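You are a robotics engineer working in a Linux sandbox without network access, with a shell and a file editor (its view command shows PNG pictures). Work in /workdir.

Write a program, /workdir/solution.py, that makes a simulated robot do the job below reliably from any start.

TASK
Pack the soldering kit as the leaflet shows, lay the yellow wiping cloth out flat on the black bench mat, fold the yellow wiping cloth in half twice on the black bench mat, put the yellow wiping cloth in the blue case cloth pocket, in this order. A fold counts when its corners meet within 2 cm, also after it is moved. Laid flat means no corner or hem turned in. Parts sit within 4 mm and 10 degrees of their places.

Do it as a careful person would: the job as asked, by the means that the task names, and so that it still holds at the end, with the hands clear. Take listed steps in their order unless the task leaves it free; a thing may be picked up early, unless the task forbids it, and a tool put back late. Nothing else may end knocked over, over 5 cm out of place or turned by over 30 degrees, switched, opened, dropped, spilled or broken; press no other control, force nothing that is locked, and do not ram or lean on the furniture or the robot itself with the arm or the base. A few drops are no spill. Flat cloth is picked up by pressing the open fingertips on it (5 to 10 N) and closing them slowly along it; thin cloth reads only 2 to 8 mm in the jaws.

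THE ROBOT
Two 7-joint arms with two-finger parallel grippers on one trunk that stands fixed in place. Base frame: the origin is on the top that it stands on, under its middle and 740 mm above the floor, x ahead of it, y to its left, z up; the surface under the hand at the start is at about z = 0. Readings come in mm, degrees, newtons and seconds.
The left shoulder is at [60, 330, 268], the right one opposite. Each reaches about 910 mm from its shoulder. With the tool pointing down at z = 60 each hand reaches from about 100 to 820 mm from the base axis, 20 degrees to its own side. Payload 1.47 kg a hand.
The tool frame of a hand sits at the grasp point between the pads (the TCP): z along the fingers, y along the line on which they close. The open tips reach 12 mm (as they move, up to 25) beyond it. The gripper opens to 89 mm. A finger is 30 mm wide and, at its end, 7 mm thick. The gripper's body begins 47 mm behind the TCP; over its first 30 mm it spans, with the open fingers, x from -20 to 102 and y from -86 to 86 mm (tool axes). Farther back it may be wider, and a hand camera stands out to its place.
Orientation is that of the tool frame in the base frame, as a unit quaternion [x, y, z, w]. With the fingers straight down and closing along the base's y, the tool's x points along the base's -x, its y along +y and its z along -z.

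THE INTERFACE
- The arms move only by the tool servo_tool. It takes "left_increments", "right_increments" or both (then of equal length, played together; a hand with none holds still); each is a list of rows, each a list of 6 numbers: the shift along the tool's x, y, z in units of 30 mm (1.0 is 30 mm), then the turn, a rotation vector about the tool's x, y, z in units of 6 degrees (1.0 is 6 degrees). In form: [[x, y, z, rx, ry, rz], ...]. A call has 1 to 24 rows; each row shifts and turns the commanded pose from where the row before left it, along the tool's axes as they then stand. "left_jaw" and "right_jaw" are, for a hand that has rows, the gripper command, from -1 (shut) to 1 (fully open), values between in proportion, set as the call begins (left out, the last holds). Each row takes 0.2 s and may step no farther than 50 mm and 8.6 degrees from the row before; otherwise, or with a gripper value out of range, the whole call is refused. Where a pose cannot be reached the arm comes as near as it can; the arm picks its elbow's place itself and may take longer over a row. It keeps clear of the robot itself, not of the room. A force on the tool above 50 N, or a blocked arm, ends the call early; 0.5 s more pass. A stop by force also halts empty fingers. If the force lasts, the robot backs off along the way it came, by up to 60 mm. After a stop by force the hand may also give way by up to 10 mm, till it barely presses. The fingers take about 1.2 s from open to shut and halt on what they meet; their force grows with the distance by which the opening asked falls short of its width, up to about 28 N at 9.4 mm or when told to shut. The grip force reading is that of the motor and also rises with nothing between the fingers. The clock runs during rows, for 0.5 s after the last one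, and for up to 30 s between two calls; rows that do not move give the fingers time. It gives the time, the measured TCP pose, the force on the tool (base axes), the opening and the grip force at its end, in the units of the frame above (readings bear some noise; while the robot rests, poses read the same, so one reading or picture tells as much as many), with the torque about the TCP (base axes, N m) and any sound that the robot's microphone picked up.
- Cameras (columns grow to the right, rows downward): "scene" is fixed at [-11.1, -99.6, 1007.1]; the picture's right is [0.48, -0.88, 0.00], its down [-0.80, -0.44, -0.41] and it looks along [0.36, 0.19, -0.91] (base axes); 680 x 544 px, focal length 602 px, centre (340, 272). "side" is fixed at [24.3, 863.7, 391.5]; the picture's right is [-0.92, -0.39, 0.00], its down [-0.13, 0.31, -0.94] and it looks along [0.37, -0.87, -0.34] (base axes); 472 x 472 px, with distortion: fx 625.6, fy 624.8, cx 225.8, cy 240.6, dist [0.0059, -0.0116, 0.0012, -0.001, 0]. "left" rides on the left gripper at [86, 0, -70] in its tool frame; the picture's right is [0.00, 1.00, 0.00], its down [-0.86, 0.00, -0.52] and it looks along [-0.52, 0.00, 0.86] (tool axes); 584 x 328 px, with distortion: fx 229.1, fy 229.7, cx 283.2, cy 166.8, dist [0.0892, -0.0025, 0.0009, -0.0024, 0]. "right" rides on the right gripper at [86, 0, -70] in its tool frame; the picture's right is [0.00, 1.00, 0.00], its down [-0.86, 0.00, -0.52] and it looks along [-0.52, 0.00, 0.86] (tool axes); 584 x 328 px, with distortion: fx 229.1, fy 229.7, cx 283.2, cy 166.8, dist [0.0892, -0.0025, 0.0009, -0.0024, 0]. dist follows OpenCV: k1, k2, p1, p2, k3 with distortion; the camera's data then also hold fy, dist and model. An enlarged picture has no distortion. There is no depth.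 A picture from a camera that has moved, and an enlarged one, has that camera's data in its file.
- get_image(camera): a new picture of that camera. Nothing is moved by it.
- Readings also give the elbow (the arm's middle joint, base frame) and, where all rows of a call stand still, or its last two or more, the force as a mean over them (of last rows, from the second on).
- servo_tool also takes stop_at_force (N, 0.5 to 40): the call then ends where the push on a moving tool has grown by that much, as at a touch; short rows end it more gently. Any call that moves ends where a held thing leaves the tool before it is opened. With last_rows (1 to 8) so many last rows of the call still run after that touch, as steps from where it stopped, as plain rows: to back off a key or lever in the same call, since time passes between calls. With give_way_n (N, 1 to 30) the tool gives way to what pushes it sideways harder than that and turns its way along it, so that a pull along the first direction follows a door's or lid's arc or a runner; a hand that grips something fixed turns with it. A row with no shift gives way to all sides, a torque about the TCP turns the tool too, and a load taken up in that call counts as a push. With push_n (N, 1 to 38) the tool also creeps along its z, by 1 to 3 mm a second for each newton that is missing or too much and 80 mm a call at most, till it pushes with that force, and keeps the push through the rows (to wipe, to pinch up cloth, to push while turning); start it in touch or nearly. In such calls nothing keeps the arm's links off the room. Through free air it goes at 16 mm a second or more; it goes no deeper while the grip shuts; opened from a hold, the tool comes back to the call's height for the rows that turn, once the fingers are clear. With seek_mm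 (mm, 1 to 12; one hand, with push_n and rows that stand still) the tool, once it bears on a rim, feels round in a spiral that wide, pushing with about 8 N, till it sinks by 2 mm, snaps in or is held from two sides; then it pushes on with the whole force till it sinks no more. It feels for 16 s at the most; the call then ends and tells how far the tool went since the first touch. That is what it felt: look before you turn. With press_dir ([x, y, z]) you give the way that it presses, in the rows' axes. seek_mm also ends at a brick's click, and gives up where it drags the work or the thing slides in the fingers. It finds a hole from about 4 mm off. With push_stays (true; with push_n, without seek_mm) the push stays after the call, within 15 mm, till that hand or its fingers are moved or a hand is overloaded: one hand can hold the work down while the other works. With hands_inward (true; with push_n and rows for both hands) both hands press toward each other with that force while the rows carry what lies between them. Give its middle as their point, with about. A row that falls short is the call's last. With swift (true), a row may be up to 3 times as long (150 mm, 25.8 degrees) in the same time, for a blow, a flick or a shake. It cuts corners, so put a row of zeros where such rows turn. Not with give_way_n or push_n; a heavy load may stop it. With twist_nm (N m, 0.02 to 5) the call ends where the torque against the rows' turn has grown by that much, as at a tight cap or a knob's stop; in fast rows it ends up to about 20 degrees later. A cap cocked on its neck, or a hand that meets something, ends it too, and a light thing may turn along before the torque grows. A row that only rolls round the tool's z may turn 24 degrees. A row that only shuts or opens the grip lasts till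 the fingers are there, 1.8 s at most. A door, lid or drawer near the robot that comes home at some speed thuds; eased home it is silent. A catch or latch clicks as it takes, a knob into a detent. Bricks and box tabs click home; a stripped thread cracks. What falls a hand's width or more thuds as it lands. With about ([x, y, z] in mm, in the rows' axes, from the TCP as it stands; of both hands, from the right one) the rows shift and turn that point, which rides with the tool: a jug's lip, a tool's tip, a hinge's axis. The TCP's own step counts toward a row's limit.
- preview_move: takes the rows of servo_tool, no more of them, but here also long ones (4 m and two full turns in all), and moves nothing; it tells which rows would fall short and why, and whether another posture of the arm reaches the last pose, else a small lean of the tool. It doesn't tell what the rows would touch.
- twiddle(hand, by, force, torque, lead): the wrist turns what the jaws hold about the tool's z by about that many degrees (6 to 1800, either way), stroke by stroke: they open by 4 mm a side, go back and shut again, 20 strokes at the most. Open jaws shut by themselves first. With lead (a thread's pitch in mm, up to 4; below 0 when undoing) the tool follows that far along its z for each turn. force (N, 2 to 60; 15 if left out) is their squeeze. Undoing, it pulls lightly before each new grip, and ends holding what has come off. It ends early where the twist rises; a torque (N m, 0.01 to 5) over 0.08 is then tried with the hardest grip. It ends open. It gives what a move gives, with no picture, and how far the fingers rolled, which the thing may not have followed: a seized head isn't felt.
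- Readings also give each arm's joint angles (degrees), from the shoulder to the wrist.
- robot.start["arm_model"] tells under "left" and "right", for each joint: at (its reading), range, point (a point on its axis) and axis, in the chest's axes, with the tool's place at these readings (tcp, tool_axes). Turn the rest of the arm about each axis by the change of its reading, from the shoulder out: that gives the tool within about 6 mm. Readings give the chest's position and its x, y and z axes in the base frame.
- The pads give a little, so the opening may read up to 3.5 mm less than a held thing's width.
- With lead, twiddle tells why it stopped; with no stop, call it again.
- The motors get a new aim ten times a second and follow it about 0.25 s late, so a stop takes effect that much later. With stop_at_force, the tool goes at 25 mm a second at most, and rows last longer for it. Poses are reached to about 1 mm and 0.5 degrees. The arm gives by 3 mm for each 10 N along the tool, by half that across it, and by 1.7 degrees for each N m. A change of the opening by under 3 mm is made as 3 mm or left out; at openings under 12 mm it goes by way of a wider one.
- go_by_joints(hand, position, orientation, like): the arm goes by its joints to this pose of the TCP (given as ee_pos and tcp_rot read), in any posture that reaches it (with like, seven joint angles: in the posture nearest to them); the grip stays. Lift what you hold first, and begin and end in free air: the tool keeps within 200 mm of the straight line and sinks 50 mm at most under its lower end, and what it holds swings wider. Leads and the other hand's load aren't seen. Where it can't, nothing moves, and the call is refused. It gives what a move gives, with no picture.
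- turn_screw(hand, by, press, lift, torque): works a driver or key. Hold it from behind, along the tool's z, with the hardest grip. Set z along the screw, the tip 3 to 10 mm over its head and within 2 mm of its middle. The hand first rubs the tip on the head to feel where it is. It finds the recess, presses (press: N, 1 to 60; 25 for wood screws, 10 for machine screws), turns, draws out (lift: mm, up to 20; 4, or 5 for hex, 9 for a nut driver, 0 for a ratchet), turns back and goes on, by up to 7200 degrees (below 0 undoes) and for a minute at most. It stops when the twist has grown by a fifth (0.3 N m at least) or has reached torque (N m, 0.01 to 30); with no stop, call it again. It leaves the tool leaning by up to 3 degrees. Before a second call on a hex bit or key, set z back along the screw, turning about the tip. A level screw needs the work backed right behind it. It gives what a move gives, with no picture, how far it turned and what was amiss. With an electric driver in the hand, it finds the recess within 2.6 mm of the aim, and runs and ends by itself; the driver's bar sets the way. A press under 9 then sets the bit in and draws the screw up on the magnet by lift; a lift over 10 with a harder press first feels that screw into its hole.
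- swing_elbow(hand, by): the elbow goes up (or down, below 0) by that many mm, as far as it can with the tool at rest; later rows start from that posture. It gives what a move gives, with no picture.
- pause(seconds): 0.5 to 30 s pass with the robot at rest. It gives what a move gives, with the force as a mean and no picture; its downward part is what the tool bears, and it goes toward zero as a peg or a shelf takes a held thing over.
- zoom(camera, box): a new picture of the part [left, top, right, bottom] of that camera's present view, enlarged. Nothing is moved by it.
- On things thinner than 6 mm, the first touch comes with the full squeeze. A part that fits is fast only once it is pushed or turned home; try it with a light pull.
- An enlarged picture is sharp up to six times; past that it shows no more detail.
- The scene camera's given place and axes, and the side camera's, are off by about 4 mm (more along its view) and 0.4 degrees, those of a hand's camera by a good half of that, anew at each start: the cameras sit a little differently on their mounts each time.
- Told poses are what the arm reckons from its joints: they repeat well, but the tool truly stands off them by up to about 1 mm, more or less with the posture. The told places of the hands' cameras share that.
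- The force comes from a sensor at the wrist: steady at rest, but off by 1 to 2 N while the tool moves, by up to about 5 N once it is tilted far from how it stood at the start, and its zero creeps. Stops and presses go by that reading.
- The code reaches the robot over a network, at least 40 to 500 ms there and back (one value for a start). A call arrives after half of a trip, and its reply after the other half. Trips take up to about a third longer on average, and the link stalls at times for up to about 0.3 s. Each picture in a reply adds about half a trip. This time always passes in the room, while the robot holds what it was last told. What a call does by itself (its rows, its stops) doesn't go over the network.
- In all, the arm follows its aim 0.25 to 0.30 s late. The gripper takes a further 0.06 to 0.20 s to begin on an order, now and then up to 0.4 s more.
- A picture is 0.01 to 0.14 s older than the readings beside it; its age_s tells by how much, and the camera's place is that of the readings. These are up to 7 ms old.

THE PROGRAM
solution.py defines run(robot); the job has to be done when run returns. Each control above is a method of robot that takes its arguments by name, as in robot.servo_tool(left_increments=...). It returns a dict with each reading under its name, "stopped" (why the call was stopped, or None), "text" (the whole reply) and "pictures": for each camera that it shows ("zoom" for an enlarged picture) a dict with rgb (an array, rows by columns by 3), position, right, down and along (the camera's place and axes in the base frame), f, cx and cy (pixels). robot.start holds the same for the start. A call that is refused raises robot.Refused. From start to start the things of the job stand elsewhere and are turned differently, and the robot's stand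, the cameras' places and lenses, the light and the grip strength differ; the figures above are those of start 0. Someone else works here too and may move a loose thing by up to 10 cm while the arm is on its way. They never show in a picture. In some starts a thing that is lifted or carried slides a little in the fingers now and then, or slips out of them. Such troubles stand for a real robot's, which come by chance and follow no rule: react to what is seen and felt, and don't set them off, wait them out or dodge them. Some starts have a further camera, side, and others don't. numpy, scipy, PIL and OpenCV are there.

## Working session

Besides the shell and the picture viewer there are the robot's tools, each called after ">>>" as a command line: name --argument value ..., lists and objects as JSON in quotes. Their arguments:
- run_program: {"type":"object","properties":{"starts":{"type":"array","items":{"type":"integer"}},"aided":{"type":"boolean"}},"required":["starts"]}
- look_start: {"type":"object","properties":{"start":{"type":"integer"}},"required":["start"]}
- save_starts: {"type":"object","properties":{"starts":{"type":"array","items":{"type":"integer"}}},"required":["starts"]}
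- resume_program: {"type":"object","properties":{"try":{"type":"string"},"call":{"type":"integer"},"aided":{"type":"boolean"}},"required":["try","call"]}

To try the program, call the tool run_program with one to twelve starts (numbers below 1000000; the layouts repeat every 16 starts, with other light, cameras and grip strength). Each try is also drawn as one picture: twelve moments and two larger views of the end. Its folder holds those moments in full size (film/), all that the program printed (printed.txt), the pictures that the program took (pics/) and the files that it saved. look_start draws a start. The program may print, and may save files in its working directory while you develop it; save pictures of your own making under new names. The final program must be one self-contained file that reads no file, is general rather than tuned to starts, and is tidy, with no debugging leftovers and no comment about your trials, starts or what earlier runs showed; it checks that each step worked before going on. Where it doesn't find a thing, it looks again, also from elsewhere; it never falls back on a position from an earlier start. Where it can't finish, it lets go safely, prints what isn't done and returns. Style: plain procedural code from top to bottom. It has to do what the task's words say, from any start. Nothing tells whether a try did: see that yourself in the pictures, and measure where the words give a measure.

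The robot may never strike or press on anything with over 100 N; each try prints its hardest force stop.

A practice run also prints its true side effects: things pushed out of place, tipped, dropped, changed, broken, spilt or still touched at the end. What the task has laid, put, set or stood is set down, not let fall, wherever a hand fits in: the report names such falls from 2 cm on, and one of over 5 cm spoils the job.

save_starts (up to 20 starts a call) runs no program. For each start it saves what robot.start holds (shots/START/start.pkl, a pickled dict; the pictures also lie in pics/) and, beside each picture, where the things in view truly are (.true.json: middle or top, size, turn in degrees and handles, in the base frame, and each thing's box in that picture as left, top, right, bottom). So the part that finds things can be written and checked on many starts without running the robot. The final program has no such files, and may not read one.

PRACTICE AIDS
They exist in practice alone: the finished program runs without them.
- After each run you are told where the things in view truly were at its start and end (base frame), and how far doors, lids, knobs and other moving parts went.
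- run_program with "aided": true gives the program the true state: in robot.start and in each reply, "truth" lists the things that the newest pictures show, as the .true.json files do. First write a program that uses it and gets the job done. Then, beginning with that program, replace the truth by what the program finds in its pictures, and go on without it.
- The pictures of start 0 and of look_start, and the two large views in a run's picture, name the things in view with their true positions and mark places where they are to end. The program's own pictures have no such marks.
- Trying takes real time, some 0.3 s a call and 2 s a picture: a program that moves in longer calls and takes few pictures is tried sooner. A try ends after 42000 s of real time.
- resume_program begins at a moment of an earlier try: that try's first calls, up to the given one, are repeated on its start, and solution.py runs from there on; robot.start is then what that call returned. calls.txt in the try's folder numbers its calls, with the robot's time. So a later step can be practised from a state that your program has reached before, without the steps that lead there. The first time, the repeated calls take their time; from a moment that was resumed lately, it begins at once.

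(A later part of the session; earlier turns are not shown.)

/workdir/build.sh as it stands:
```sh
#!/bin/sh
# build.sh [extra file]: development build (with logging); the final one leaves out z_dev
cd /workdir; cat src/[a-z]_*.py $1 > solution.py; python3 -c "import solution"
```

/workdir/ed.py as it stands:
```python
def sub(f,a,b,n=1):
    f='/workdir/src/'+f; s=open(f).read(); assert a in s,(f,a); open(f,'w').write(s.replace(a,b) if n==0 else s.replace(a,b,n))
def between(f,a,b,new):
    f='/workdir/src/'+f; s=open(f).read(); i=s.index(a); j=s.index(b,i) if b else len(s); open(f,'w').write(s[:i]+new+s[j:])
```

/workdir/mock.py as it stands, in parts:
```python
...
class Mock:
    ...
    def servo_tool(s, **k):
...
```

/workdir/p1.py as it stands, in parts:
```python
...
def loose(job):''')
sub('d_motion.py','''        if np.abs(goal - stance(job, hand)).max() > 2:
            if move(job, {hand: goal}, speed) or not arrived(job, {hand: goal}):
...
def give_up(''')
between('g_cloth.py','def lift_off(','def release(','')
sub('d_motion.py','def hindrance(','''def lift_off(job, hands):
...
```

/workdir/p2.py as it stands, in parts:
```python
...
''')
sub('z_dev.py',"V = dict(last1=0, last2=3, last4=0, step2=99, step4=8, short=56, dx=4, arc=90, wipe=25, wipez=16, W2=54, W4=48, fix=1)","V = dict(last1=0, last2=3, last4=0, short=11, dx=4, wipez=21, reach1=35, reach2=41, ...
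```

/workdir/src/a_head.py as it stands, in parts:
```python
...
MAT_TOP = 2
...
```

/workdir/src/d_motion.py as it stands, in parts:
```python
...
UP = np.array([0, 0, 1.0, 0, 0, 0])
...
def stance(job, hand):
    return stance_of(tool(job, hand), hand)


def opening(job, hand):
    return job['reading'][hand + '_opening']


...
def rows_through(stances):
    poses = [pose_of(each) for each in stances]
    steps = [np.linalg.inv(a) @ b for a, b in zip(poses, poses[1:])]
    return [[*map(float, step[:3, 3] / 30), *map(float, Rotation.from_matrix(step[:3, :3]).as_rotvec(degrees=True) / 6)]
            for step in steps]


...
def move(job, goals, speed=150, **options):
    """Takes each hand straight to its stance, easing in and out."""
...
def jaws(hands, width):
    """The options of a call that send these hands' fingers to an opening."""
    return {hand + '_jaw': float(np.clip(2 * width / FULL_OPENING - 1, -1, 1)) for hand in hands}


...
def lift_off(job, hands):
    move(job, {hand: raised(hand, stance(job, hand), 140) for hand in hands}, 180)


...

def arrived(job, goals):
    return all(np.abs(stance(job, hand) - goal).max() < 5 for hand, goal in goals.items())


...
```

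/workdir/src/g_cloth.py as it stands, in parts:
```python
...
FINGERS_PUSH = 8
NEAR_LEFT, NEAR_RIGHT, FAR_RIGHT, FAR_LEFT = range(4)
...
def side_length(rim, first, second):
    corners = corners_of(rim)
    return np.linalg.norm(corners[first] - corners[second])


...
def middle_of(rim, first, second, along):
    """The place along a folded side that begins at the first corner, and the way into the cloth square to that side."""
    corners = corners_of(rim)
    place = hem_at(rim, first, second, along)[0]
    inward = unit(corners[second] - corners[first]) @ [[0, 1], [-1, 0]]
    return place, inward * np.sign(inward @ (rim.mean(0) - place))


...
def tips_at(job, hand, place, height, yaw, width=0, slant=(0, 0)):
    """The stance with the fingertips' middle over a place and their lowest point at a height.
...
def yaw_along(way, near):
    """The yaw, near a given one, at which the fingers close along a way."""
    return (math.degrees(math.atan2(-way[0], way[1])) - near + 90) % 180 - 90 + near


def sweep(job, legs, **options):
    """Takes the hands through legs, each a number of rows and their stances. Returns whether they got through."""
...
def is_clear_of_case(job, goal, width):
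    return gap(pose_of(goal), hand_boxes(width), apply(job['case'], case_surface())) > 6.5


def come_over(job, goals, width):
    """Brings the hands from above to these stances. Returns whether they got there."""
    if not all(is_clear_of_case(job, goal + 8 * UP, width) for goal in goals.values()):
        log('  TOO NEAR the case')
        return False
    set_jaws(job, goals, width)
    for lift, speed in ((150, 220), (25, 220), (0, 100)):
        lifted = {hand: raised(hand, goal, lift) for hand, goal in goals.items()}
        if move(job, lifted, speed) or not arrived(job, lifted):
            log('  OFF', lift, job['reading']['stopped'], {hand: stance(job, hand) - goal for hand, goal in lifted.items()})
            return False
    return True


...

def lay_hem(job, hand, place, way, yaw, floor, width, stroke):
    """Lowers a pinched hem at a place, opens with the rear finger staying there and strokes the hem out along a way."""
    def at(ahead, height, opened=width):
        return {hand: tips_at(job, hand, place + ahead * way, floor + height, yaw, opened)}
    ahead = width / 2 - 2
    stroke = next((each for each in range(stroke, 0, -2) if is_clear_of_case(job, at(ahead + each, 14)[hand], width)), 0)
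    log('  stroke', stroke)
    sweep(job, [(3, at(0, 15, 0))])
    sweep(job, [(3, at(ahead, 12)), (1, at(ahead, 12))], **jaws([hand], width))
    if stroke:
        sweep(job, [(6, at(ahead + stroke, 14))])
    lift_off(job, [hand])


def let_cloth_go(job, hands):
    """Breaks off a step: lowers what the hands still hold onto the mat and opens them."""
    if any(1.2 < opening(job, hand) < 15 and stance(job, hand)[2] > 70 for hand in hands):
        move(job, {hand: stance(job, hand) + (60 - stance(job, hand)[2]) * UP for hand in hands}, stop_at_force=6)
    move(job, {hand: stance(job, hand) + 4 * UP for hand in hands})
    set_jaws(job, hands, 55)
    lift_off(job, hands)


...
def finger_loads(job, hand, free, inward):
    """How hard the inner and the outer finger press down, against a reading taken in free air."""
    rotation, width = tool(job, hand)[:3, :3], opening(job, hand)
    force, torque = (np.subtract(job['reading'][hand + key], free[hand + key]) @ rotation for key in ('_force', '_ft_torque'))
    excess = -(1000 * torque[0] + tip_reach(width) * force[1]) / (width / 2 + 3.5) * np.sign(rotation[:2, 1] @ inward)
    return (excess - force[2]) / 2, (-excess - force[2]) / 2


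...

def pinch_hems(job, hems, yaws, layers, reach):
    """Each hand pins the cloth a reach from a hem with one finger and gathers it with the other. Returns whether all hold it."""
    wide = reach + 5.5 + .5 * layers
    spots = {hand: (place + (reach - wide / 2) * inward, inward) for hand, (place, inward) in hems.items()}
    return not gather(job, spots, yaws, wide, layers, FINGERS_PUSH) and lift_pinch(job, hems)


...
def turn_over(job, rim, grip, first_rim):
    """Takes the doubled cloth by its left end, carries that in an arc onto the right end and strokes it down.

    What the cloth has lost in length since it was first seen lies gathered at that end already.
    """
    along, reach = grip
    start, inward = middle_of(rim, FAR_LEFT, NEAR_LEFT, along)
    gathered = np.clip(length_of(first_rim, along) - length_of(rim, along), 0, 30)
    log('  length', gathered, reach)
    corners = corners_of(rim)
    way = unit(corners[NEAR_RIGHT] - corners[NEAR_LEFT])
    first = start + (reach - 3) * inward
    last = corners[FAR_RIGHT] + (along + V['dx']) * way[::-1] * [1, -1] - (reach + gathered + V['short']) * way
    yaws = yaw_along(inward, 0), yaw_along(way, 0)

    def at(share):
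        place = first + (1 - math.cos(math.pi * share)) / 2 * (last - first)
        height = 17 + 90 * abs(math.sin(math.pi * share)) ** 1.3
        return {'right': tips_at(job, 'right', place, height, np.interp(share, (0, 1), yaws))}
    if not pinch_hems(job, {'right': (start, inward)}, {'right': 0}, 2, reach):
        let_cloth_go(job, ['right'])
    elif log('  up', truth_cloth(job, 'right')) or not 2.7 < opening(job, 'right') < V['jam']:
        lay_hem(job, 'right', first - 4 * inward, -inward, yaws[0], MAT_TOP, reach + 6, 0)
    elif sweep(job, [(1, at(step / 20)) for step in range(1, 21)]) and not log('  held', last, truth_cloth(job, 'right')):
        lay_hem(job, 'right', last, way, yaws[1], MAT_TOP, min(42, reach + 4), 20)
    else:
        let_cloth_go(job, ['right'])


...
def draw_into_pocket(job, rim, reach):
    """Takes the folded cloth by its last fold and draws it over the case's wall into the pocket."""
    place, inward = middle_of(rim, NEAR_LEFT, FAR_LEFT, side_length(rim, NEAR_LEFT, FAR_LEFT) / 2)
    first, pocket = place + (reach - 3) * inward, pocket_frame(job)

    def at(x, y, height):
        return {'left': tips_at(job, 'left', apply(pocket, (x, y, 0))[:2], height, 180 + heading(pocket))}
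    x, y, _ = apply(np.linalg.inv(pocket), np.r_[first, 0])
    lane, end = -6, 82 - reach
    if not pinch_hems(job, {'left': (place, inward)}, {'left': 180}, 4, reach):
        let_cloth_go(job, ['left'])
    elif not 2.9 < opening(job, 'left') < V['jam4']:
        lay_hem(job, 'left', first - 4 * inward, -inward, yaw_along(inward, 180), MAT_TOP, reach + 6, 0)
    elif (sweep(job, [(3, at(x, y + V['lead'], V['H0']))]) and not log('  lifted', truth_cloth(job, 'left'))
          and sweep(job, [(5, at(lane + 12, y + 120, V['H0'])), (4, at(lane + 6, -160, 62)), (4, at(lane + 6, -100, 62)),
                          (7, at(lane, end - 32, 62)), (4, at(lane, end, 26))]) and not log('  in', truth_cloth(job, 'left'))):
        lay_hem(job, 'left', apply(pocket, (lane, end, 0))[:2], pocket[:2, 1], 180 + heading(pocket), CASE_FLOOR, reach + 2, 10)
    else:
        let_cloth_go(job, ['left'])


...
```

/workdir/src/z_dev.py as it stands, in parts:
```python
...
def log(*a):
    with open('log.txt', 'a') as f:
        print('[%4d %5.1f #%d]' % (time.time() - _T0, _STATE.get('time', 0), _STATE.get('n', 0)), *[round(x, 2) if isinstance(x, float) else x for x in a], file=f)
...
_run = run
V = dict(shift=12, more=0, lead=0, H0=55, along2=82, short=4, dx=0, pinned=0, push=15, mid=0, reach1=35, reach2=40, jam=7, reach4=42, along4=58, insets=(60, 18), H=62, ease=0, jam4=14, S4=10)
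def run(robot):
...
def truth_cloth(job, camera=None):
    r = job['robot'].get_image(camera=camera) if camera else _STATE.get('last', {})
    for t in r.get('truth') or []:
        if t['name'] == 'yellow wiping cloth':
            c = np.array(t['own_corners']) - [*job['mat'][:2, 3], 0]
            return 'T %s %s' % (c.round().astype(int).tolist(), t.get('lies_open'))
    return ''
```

```bash
cd /workdir && cat t71.py; python3 - <<'P'
import cv2,numpy as np
d='runs/058_start3861/pics/'
ims=[cv2.imread(d+f) for f in ('424_right.png','426_right.png','452_left.png','454_left.png')]
ims=[cv2.resize(i,None,fx=1.3,fy=1.3) for i in ims]
cv2.imwrite('v/m2.png',np.vstack([np.hstack(ims[:2]),np.hstack(ims[2:])]))
P
```

```text
# hand-camera pictures logged after a log line: t71.py RUN 'pattern' nth starts
import sys,glob,os,re,cv2,numpy as np
run,pat,nth=sys.argv[1],sys.argv[2],int(sys.argv[3]); ims=[]
for s in sys.argv[4:]:
    d='runs/%s_start%s'%(run,s)
    L=[l for l in open(d+'/log.txt') if pat in l]
    n=int(re.search(r'#(\d+)',L[nth]).group(1))
    calls=[l for l in open(d+'/spy.txt') if re.match(r'#\d+ (get_image|zoom)',l)]
    k=[int(l.split()[0][1:]) for l in calls].index(n)
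    pics=sorted([p for p in glob.glob(d+'/pics/*.png') if not os.path.basename(p).startswith('000')],key=lambda f:int(os.path.basename(f).split('_')[0]))
    im=cv2.imread(pics[k]); im=cv2.resize(im[60:,120:460],None,fx=1.5,fy=1.5); cv2.putText(im,s,(3,14),0,.5,(255,255,255),1); ims.append(im)
while len(ims)%3: ims.append(0*ims[0])
cv2.imwrite('v/m.png',np.vstack([np.hstack(ims[i:i+3]) for i in range(0,len(ims),3)]))
```

View /workdir/v/m2.png

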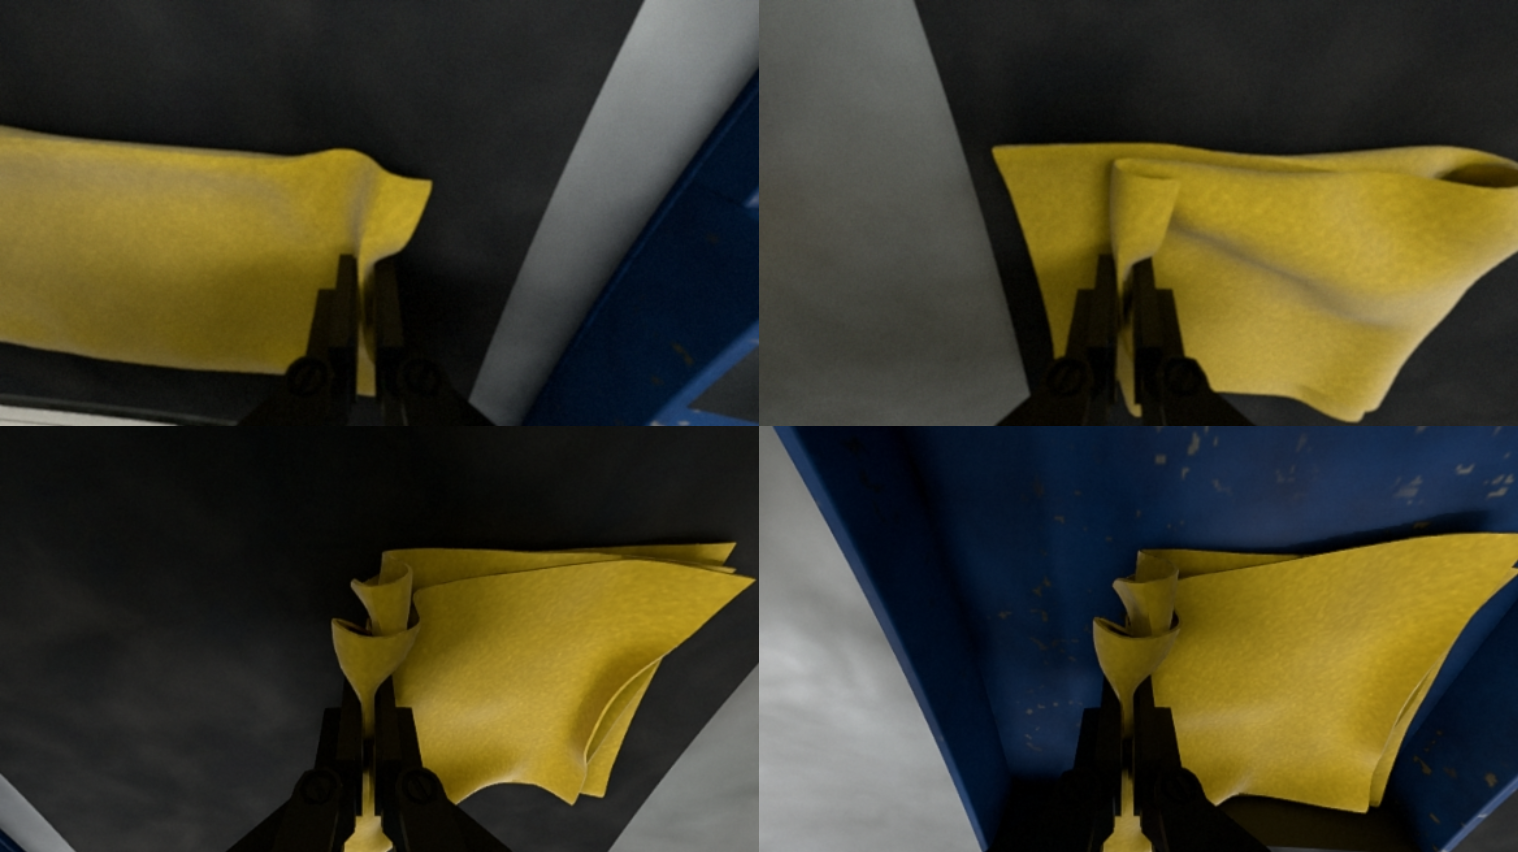

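View /workdir/v/m.png

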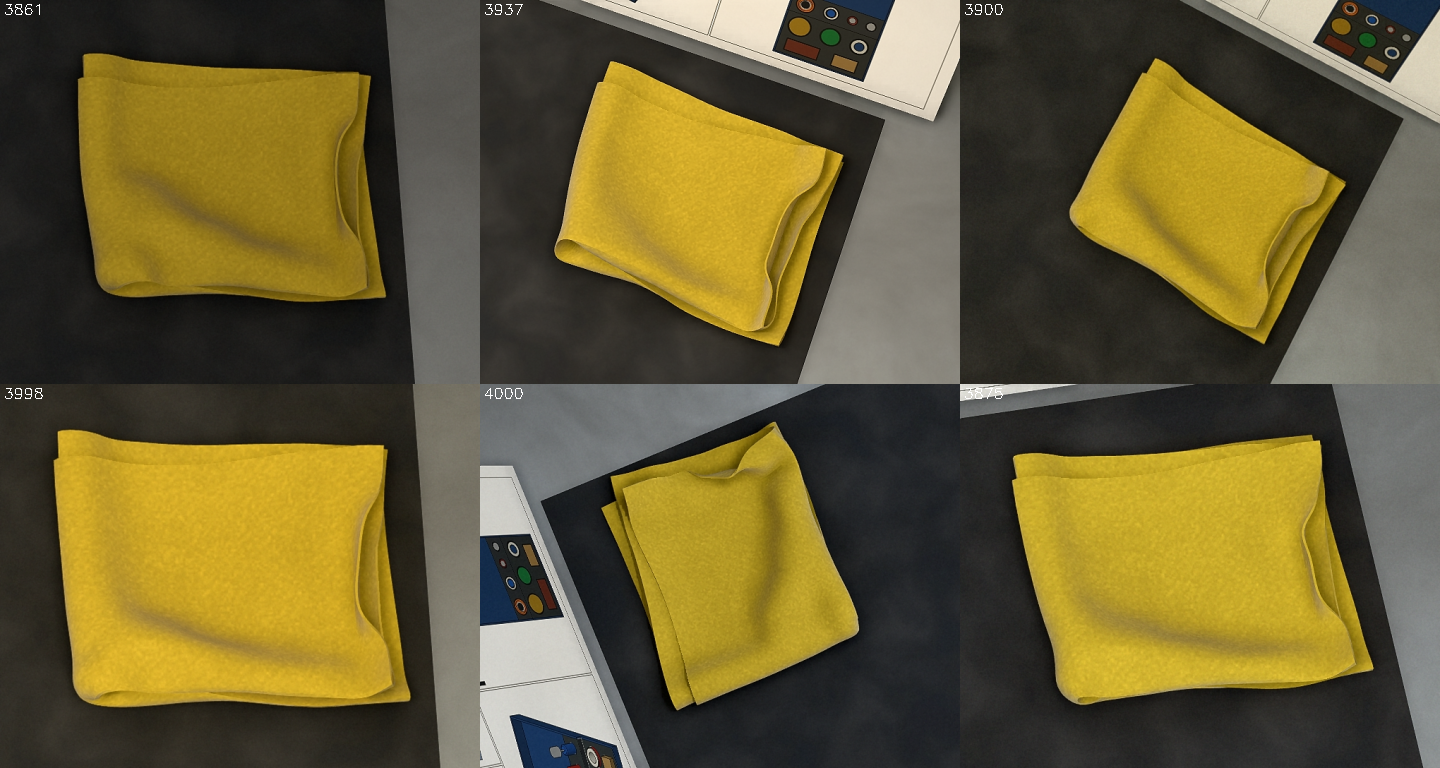

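```bash
cd /workdir && cat > f12.py <<'P'
# corners relative to B at every logged truth from fold 2 on: f12.py RUN keys
import sys,glob,re,numpy as np
for d in sorted(glob.glob('runs/%s_start*'%sys.argv[1])):
    L=open(d+'/log.txt').read().split('\n'); v=eval(L[0].split(' V ')[1])
    H=[k for k,l in enumerate(L) if ' held ' in l]
    print(d.split('start')[1],*['%s=%s'%(k,v[k]) for k in sys.argv[2].split(',')])
    for l in L[H[-1]+1:] if H else []:
        t=l.split('] ',1)[-1].strip()
        if 'T [[' in t:
            c=np.array(eval(t.split('T ',1)[1].rsplit(' ',1)[0])); r=c-c[1]
            s=max(np.linalg.norm(a-b) for a in c for b in c); p=max(np.linalg.norm((a-b)[:2]) for a in c for b in c)
            print('   %-7s B %4d %4d | A %3d %3d %2d | C %3d %3d | D %3d %3d %2d | %2.0f %2.0f'%(t.split()[0],*c[1][:2],*r[0],*r[2][:2],*r[3],p,s))
        elif t.startswith(('OFF','TOO','NOT','Trace','STOP')): print('   ',t[:100])
P
python3 f12.py 058 more,reach4,lead,H0
```

```text
3851 more=0 reach4=36 lead=0 H0=55
   cloth   B  123 -167 | A  -5   4 23 | C   2  -5 | D  -4  -3  9 | 11 25
   lifted  B  123 -158 | A  -1  13 22 | C   3  -5 | D  -2   6 10 | 18 28
   in      B  166  249 | A   1  12 12 | C   0  -5 | D  -3   9 10 | 17 20
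   cloth   B  166  246 | A   1  12 11 | C   0  -5 | D  -3   9 10 | 17 19
3861 more=25 reach4=43 lead=30 H0=30
   cloth   B   96 -168 | A  -3   3 25 | C   6  -2 | D   0  -7 11 | 10 26
   lifted  B   95 -145 | A  -2   9 22 | C   4  -2 | D  -4  -2  7 | 13 24
   in      B  158  241 | A   7   7 12 | C   2  -2 | D  -5  -3  6 | 16 17
   cloth   B  158  240 | A   7   7 12 | C   1  -3 | D  -6  -3  6 | 16 17
3875 more=0 reach4=36 lead=30 H0=30
   cloth   B  123 -165 | A  -8  -5 23 | C   4  -7 | D  -5  -9  5 | 12 26
   lifted  B  123 -147 | A   2  18 22 | C   4  -5 | D   2  13  9 | 23 31
   in      B  161  244 | A   1  16 16 | C   1  -5 | D  -1  14  6 | 21 26
   cloth   B  161  243 | A   1  16 16 | C   1  -4 | D  -1  14  6 | 20 25
3900 more=25 reach4=43 lead=0 H0=55
   cloth   B   93 -169 | A  -3  13 32 | C   7  -5 | D   2  -5 10 | 21 37
   lifted  B   94 -167 | A   5  22 29 | C   6  -3 | D   7   9 10 | 25 38
   in      B  162  238 | A   9  19 15 | C   4  -1 | D   7  14  7 | 21 26
   cloth   B  162  237 | A   9  18 15 | C   4  -1 | D   7  14  7 | 20 25
3919 more=0 reach4=36 lead=30 H0=30
   cloth   B  122 -165 | A  12  27 12 | C   8   1 | D  16  14  8 | 30 32
   lifted  B  123 -145 | A  25  46  6 | C   7   0 | D  19  27  5 | 52 53
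   in      B  163  231 | A  26  50  5 | C   6  -1 | D  16  28  4 | 56 57
   cloth   B  163  230 | A  27  50  5 | C   6  -1 | D  16  28  4 | 57 57
3928 more=25 reach4=43 lead=30 H0=30
   cloth   B   97 -162 | A  -4  -3 22 | C   7  -4 | D  -5 -14  3 | 16 25
   lifted  B   96 -148 | A  -5  12 23 | C   8   1 | D  -7   0  5 | 17 29
   in      B  155  233 | A   3  14 19 | C   9   5 | D  -6   5  5 | 15 24
   cloth   B  155  233 | A   3  13 19 | C   9   4 | D  -6   4  5 | 15 23
3937 more=0 reach4=36 lead=0 H0=55
   cloth   B  123 -169 | A  -2  11 27 | C   3  -4 | D   2  -1 17 | 16 30
   lifted  B  122 -156 | A   4  16 25 | C   3  -1 | D   5   7 13 | 17 30
   in      B  154  245 | A  11  16 19 | C   2  -1 | D   8  10  6 | 19 27
   cloth   B  154  244 | A  11  15 18 | C   2  -1 | D   8  10  6 | 19 26
3956 more=25 reach4=43 lead=30 H0=30
   cloth   B   98 -167 | A  -5   4 25 | C   4  -3 | D  -1  -6  7 | 11 27
   lifted  B   99 -149 | A   3  21 25 | C   3  -3 | D  -1   8 10 | 24 34
   in      B  159  239 | A   6  15 14 | C   0  -4 | D   0   9  7 | 20 24
   cloth   B  159  237 | A   6  14 14 | C   0  -4 | D   0   9  7 | 19 23
3978 more=0 reach4=36 lead=30 H0=30
   cloth   B  119 -174 | A   3  12 26 | C   6   1 | D   5  -1  9 | 13 29
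   lifted  B  120 -145 | A   3  20 25 | C   6   1 | D   2   8  8 | 20 32
   in      B  156  241 | A   6  16 15 | C   3  -1 | D   0   8  7 | 17 23
   cloth   B  156  240 | A   6  16 15 | C   3   0 | D   0   8  7 | 17 23
3998 more=25 reach4=43 lead=0 H0=55
   cloth   B   94 -165 | A   3  -3 19 | C   8  -6 | D   6  -7  8 | 10 20
   lifted  B   94 -163 | A  14  11 18 | C  16   7 | D  13   5  5 | 18 25
   in      B  159  237 | A  20  24 11 | C  21  20 | D  18  19  5 | 31 33
   cloth   B  159  236 | A  20  22 11 | C  21  19 | D  18  18  4 | 30 32
4000 more=0 reach4=36 lead=30 H0=30
   cloth   B  123 -169 | A -14  -1 26 | C   6   0 | D  -9 -17  5 | 23 32
   lifted  B  122 -156 | A -11   5 25 | C   4  -2 | D  -9 -11  5 | 17 29
   in      B  160  237 | A   1   6 17 | C   2  -3 | D -11 -11  7 | 21 23
   cloth   B  160  235 | A   1   7 17 | C   2  -2 | D -11 -10  7 | 21 23
4018 more=25 reach4=43 lead=30 H0=30
   cloth   B   99 -171 | A  -1   9 24 | C   5  -2 | D   3   0 11 | 13 26
   lifted  B  100 -147 | A   8  18 21 | C   6   1 | D   7  10 10 | 20 29
   in      B  158  236 | A  13  20 13 | C   5   1 | D   8  15  8 | 24 27
   cloth   B  158  235 | A  13  20 13 | C   4   1 | D   8  15  7 | 24 27
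```

```bash
cd /workdir && for d in runs/058_start*; do echo -n "${d#*start} "; grep -B3 ' lifted' $d/log.txt | grep -v lifted | sed 's/.*\]   //' | tr '\n' ' ' | cut -c1-170; echo; done; cat ed.py; cat mock.py | head -70
```

```text
3851 loads 43:2/1 44:1/4 44:1/6 35:4/2 26:4/4 19:6/2 12:3/3 4:8/-1 [2.8] shut 0 [(3.8, 23.0)] pinched 0 [(3.8, 23.0)] 

3861 loads 51:2/1 51:2/2 51:2/4 41:5/2 36:2/3 27:4/8 18:10/-3 13:6/1 10:5/8 [3.1] shut 0 [(10.4, 22.1)] pinched 0 [(4.0, 22.9)] 

3875 loads 44:-0/5 44:2/5 44:2/5 36:5/1 26:4/4 21:3/6 13:6/0 6:7/3 [2.7] shut 0 [(5.9, 20.7)] pinched 0 [(4.8, 17.4)] 

3900 loads 51:2/4 51:2/4 51:2/5 44:4/5 36:4/4 26:6/2 20:3/4 11:5/2 5:6/5 [3.3] shut 0 [(4.9, 27.6)] pinched 0 [(4.6, 28.6)] 

3919 loads 44:1/3 44:1/5 44:3/6 36:4/2 28:4/3 21:5/5 13:5/5 7:13/-1 [2.9] shut 0 [(6.8, 19.2)] pinched 0 [(3.5, 9.8)] 

3928 loads 50:2/2 50:2/3 51:3/5 43:4/3 34:6/3 26:3/4 16:9/-2 14:4/6 4:20/-9 [3.2] shut 0 [(4.0, 28.2)] pinched 0 [(3.5, 27.5)] 

3937 loads 44:2/3 44:2/5 44:3/4 36:3/4 27:5/3 20:6/2 14:2/6 4:8/4 [3.] shut 0 [(4.4, 22.2)] pinched 0 [(3.9, 27.9)] 

3956 loads 50:2/4 51:4/3 51:3/3 41:5/2 31:4/4 26:4/4 18:5/2 16:4/6 10:6/10 [3.9] shut 0 [(10.1, 22.1)] pinched 0 [(4.3, 6.5)] 

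3978 loads 44:1/4 44:2/5 44:2/5 36:4/4 28:6/1 18:3/3 15:2/7 7:13/-0 [3.1] shut 0 [(7.3, 17.2)] pinched 0 [(4.1, 25.7)] 

3998 loads 50:1/2 51:1/6 51:2/5 42:5/3 32:6/1 27:4/0 18:3/7 9:14/-7 6:23/-12 [3.7] shut 0 [(5.8, 22.6)] pinched 0 [(4.7, 21.1)] 

4000 loads 44:1/2 44:2/5 44:1/5 36:4/4 28:4/3 19:6/1 13:3/6 11:2/12 [2.8] shut 0 [(11.3, 25.5)] pinched 0 [(10.3, 26.6)] 

4018 loads 51:2/3 52:2/5 52:3/5 41:4/2 32:6/1 27:2/7 18:8/1 10:5/3 5:-1/10 [2.9] shut 0 [(4.8, 21.3)] pinched 0 [(4.3, 21.3)] 

def sub(f,a,b,n=1):
    f='/workdir/src/'+f; s=open(f).read(); assert a in s,(f,a); open(f,'w').write(s.replace(a,b) if n==0 else s.replace(a,b,n))
def between(f,a,b,new):
    f='/workdir/src/'+f; s=open(f).read(); i=s.index(a); j=s.index(b,i) if b else len(s); open(f,'w').write(s[:i]+new+s[j:])
"""Dry run of solution.py against a kinematic stand-in (start pictures only)."""
import pickle, sys, os, json, glob, numpy as np
from scipy.spatial.transform import Rotation as R
class Mock:
    class Refused(Exception): pass
    def __init__(s, n):
        s.start = pickle.load(open('/workdir/shots/%d/start.pkl' % n, 'rb'))
        d = json.load(open(glob.glob('/workdir/shots/%d/pics/*scene*.true.json' % n)[0]))
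        s.start['truth'] = d if isinstance(d, list) else d['things']
        s.r = dict(s.start); s.r['stopped'] = None
    def reply(s, **k): return {**s.r, 'text': '', **k}
    def servo_tool(s, **k):
        lens = {len(k[h + '_increments']) for h in ('left', 'right') if h + '_increments' in k}
        assert len(lens) == 1 and 1 <= max(lens) <= 24, lens
        for h in ('left', 'right'):
            p, q = np.array(s.r[h + '_ee_pos'], float), R.from_quat(s.r[h + '_tcp_rot'])
            for row in k.get(h + '_increments', []):
                row = np.array(row)
                if np.linalg.norm(row[:3]) * 30 > 50 or np.linalg.norm(row[3:]) * 6 > 8.6: raise s.Refused('row too long %s' % row)
                p = p + q.apply(row[:3] * 30); q = q * R.from_rotvec(row[3:] * 6, degrees=True)
            s.r[h + '_ee_pos'], s.r[h + '_tcp_rot'] = p.tolist(), q.as_quat().tolist()
            if h + '_jaw' in k:
                w = (k[h + '_jaw'] + 1) * 44.5
                s.r[h + '_opening'] = w + 11 if 21.9 < s.r[h + '_opening'] - w < 25.1 and w > 5 else max(w, 3.0)
        s.r['time'] += .5 + .2 * max(lens)
        return s.reply()
    def get_image(s, camera): return s.reply()
    def zoom(s, camera, box): return s.reply(pictures={'zoom': s.start['pictures'][camera]})
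    def pause(s, seconds): return s.reply()
    def preview_move(s, **k): return s.reply()
    def go_by_joints(s, **k): return s.reply()
for n in map(int, sys.argv[1:]):
    d = '/tmp/mock/x_start%d' % n; os.makedirs(d, exist_ok=True); os.chdir(d)
    for f in glob.glob('*.txt'): os.remove(f)
    g = {}; exec(compile(open('/workdir/solution.py').read(), 'solution.py', 'exec'), g)
    rims = pickle.load(open('/workdir/v/rims.pkl', 'rb')); look = g['look_at_cloth']
    last = [None]
    def fake(job):
        look(job)
        if sys._getframe(1).f_code.co_name in ('stiffen_corner', 'smooth_out') or not rims: return last[0]
        last[0] = rims.pop(0); return last[0]
    g['look_at_cloth'] = fake
    for f, r in (('is_packed', True),): g[f] = lambda *a, f=g[f], r=r: (f(*a), r)[1]
    g['track_case'] = lambda job, *a, f=g['track_case']: (f(job, *a), job['case'])[1]
    take = g['take']; g['take'] = lambda job, c, a=None: (take(job, c, a), take(job, 'scene'))[1]
    g['calibrate'] = lambda *a: None
    m = Mock(n % 16); g['run'](m); print(n, 'ok, sim', round(m.r['time']))
```

```bash
cd /workdir && python3 - <<'P'
from ed import *
sub('d_motion.py','''def arrived(job, goals):
    return all(np.abs(stance(job, hand) - goal).max() < 5 for hand, goal in goals.items())''','''def arrived(job, goals, within=5):
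    return all(np.abs(stance(job, hand) - goal).max() < within for hand, goal in goals.items())''')
sub('g_cloth.py','''not arrived(job, lifted):
            log('  OFF', lift''','''not arrived(job, lifted, 5 + lift / 8):
            log('  OFF', lift''')
between('g_cloth.py','def lay_hem(','def let_cloth_go','''def lay_hem(job, hand, place, way, yaw, floor, width, stroke, lean=0, low=14):
    """Lowers a pinched hem at a place, opens with the rear finger staying there and strokes the hem out along a way."""
    def at(ahead, height, opened=width, lean=0):
        return {hand: tips_at(job, hand, place + ahead * way, floor + height, yaw, opened, lean * way)}
    ahead = width / 2 - 2
    stroke = next((each for each in range(stroke, 0, -2) if is_clear_of_case(job, at(ahead + each, 14)[hand], width)), 0)
    log('  stroke', stroke)
    sweep(job, [(3, at(0, 15, 0, lean))])
    for opened, share in ((18, .67), (30, .33)) if lean else ():
        sweep(job, [(2, at(opened / 2 - 2, 11, opened, share * lean))], **jaws([hand], opened))
    sweep(job, [(3, at(ahead, 12)), (1, at(ahead, 12))], **jaws([hand], width))
    if stroke > 20:
        sweep(job, [(6, at(ahead + 20, 14)), (3, at(ahead + 30, low)), (5, at(ahead + stroke, low))])
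    elif stroke:
        sweep(job, [(6, at(ahead + stroke, 14))])
    lift_off(job, [hand])


def iron(job, pin, way, widths, push=7):
    """Pins the cloth with one finger and strokes it out along a way with the other, by opening the hand."""
    height, rise, notes = MAT_TOP + 2, 0, []

    def at(width, lift=0):
        slant = math.degrees(math.atan(rise / (max(width, 8) + 7)))
        return tips_at(job, 'right', pin + width / 2 * way, height + lift, yaw_along(way, 0), width, slant * way)
    aim = at(0, 12)
    if come_over(job, {'right': aim}, 0):
        free = job['reading']
        for width in (0, 0, *widths):
            goal = at(width)
            rows = rows_through(np.linspace(aim, goal, 2 if width else 3))
            job['reading'], aim = job['robot'].servo_tool(right_increments=rows, **jaws(['right'], width)), goal
            if job['reading']['stopped']:
                notes.append(job['reading']['stopped'][:40])
                if 'left the tool' not in job['reading']['stopped']:
                    break
            inner, outer = finger_loads(job, 'right', free, -way)
            notes.append('%.0f:%.0f/%.0f' % (opening(job, 'right'), inner, outer))
            height += .25 * np.clip(inner + outer - push, -8, 8)
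            rise += .1 * np.clip(inner - outer - 1, -8, 8) * (width > 10)
        log('  ironing', ' '.join(notes), height, rise)
    move(job, {'right': stance(job, 'right') + 60 * UP})


''')
sub('g_cloth.py','''    last = corners[FAR_RIGHT] + (along + V['dx']) * way[::-1] * [1, -1] - (reach + gathered + V['short']) * way''',
'''    across = way[::-1] * [1, -1]
    last = corners[FAR_RIGHT] + (along + V['dx']) * across - (41 + gathered - V['beyond']) * way''')
sub('g_cloth.py','''        return {'right': tips_at(job, 'right', place, height, np.interp(share, (0, 1), yaws))}''',
'''        lean = V['lean'] * np.clip((share - .3) / .55, 0, 1)
        return {'right': tips_at(job, 'right', place, height, np.interp(share, (0, 1), yaws), 0, lean * way)}''')
sub('g_cloth.py','''        lay_hem(job, 'right', last, way, yaws[1], MAT_TOP, min(42, reach + 4), 20)
''','''        lay_hem(job, 'right', last, way, yaws[1], MAT_TOP, min(42, reach + 4), V['stroke'], V['lean'], V['low'])
        log('  laid', truth_cloth(job, 'right'))
        for lane, kind in V['irons']:
            iron(job, last + (lane + 3 - along) * across + 5 * way, way,
                 (13, 22, 31, 42) if kind == 'i' else (13, 22, 30, 22, 15, 22, 31, 42))
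            log('  %s%d' % (kind, lane), truth_cloth(job, 'right'))
        lift_off(job, ['right'])
''')
sub('g_cloth.py','def pinch_hems(job, hems, yaws, layers, reach):','def pinch_hems(job, hems, yaws, layers, reach, push=FINGERS_PUSH):')
sub('g_cloth.py','layers, FINGERS_PUSH) and lift_pinch','layers, push) and lift_pinch')
sub('g_cloth.py','''    place, inward = middle_of(rim, NEAR_LEFT, FAR_LEFT, side_length(rim, NEAR_LEFT, FAR_LEFT) / 2)''','''    place, inward = middle_of(rim, NEAR_LEFT, FAR_LEFT, side_length(rim, NEAR_LEFT, FAR_LEFT) / 2 + V['off4'])''')
sub('g_cloth.py','lane, end = -6, 82 - reach',"lane, end = -6 + V['off4'], 82 - reach")
sub('g_cloth.py',"{'left': 180}, 4, reach):","{'left': 180}, 4, reach, V['push4']):")
sub('z_dev.py',"V = dict(shift=12, more=0, lead=0, H0=55,","V = dict(beyond=7, lean=0, stroke=20, low=14, irons=(), off4=0, push4=8, shift=12, more=0, lead=30, H0=30,")
sub('z_dev.py',"dx=0,","dx=2,")
P
cat > /tmp/e.py <<'P'
VARIANTS = [
 dict(irons=[(82,'i'),(50,'i'),(17,'i'),(17,'k')], reach4=28),
 dict(irons=[(17,'i'),(17,'k'),(55,'k')], reach4=50),
 dict(stroke=50, low=10, beyond=3, irons=[(17,'i'),(17,'k')], reach4=36, push4=14),
 dict(irons=[(17,'k'),(55,'k'),(82,'k')], reach4=36, off4=18),
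 dict(lean=40, irons=[(17,'i'),(17,'k')], reach4=28, off4=18),
 dict(lean=40, stroke=50, low=12, beyond=3, irons=[(30,'i'),(30,'k')], reach4=50, push4=14)]
P
./build.sh /tmp/e.py && for k in 0 5; do python3 mock.py $((4032+16*k+14)); tail -12 /tmp/mock/x_start$((4032+16*k+14))/log.txt | cut -c1-150; done; ls shots | head -20
```

```text
Not done: the cloth is not in the pocket
4046 ok, sim 625
[  24 603.2 #668]   loads 36:-0/0 36:-0/0 36:-0/0 28:-0/0 20:-0/0 12:-0/0 3:-0/0 [3.4]
[  24 604.6 #670]   shut 1 [(3.0, 0.1)]
[  24 605.5 #671]   pinched 0 [(3.0, 0.1)]
[  24 606.6 #673]   lifted T [[-112, -140, 16], [-135, -324, 1], [137, -354, 1], [148, -125, 3]] 0.64
[  24 611.9 #675]   in T [[-112, -140, 16], [-135, -324, 1], [137, -354, 1], [148, -125, 3]] 0.64
[  24 611.9 #675]   stroke 8
[  24 625.3 #683]   rewinding left [52.4, -32.6, -18.2, 125.2, -9.7, 86.2, -142.4]
[  24 625.3 #684]   rewinding right [47.5, -19.4, -11.0, 120.8, -3.7, 78.3, -142.1]
[  24 625.3 #689] cloth [[-103, -130], [-130, -319], [139, -350], [103, -140]] 0.488 T [[-112, -140, 16], [-135, -324, 1], [137, -354, 1], [148, -125,
[  24 625.3 #689] NOT DONE the cloth is not in the pocket
[  24 625.3 #689]   rewinding left [52.4, -32.6, -18.2, 125.2, -9.7, 86.2, -142.4]
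[  24 625.3 #690]   rewinding right [47.5, -19.4, -11.0, 120.8, -3.7, 78.3, -142.1]
Not done: the cloth is not in the pocket
4126 ok, sim 609
[  24 586.8 #648]   loads 58:-0/0 58:-0/0 58:-0/0 50:-0/0 42:-0/0 35:-0/0 27:-0/0 20:-0/0 12:-0/0 3:-0/0 [3.4]
[  24 588.2 #650]   shut 1 [(3.0, 0.1)]
[  24 589.1 #651]   pinched 0 [(3.0, 0.1)]
[  24 590.2 #653]   lifted T [[-112, -140, 16], [-135, -324, 1], [137, -354, 1], [148, -125, 3]] 0.64
[  24 595.5 #655]   in T [[-112, -140, 16], [-135, -324, 1], [137, -354, 1], [148, -125, 3]] 0.64
[  24 595.5 #655]   stroke 8
[  24 609.5 #663]   rewinding left [52.4, -32.6, -18.2, 125.2, -9.7, 86.2, -142.4]
[  24 609.5 #664]   rewinding right [47.5, -19.4, -11.0, 120.8, -3.7, 78.3, -142.1]
[  24 609.5 #669] cloth [[-103, -130], [-130, -319], [139, -350], [103, -140]] 0.488 T [[-112, -140, 16], [-135, -324, 1], [137, -354, 1], [148, -125,
[  24 609.5 #669] NOT DONE the cloth is not in the pocket
[  24 609.5 #669]   rewinding left [52.4, -32.6, -18.2, 125.2, -9.7, 86.2, -142.4]
[  24 609.5 #670]   rewinding right [47.5, -19.4, -11.0, 120.8, -3.7, 78.3, -142.1]
0
1
10
11
12
13
14
15
2
3
4
5
6
7
8
9
```

```bash
cd /workdir && grep -h -i 'iron\|laid\|Trace' /tmp/mock/x_start4126/log.txt | cut -c1-170; cp -r src bak/src_059; python3 -c "print([4032+16*k+l for k,l in enumerate([0,1,2,3,4,5,6,7,9,10,11,13])])"
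```

```text
[   0   0.0 #0] V {'beyond': 3, 'lean': 40, 'stroke': 50, 'low': 12, 'irons': [(30, 'i'), (30, 'k')], 'off4': 0, 'push4': 14, 'shift': 12, 'more': 0, 'lead': 30, 'H0': 30
[  23 540.4 #596]   laid T [[-112, -140, 16], [-135, -324, 1], [137, -354, 1], [148, -125, 3]] 0.64
[  23 549.0 #606]   ironing 3:-0/0 3:-0/0 13:-0/0 22:-0/0 31:-0/0 42:-0/0 -6.5 -0.4
[  23 562.5 #622]   ironing 3:-0/0 3:-0/0 13:-0/0 22:-0/0 30:-0/0 22:-0/0 15:-0/0 22:-0/0 31:-0/0 42:-0/0 -13.5 -0.8
[4032, 4049, 4066, 4083, 4100, 4117, 4134, 4151, 4169, 4186, 4203, 4221]
```

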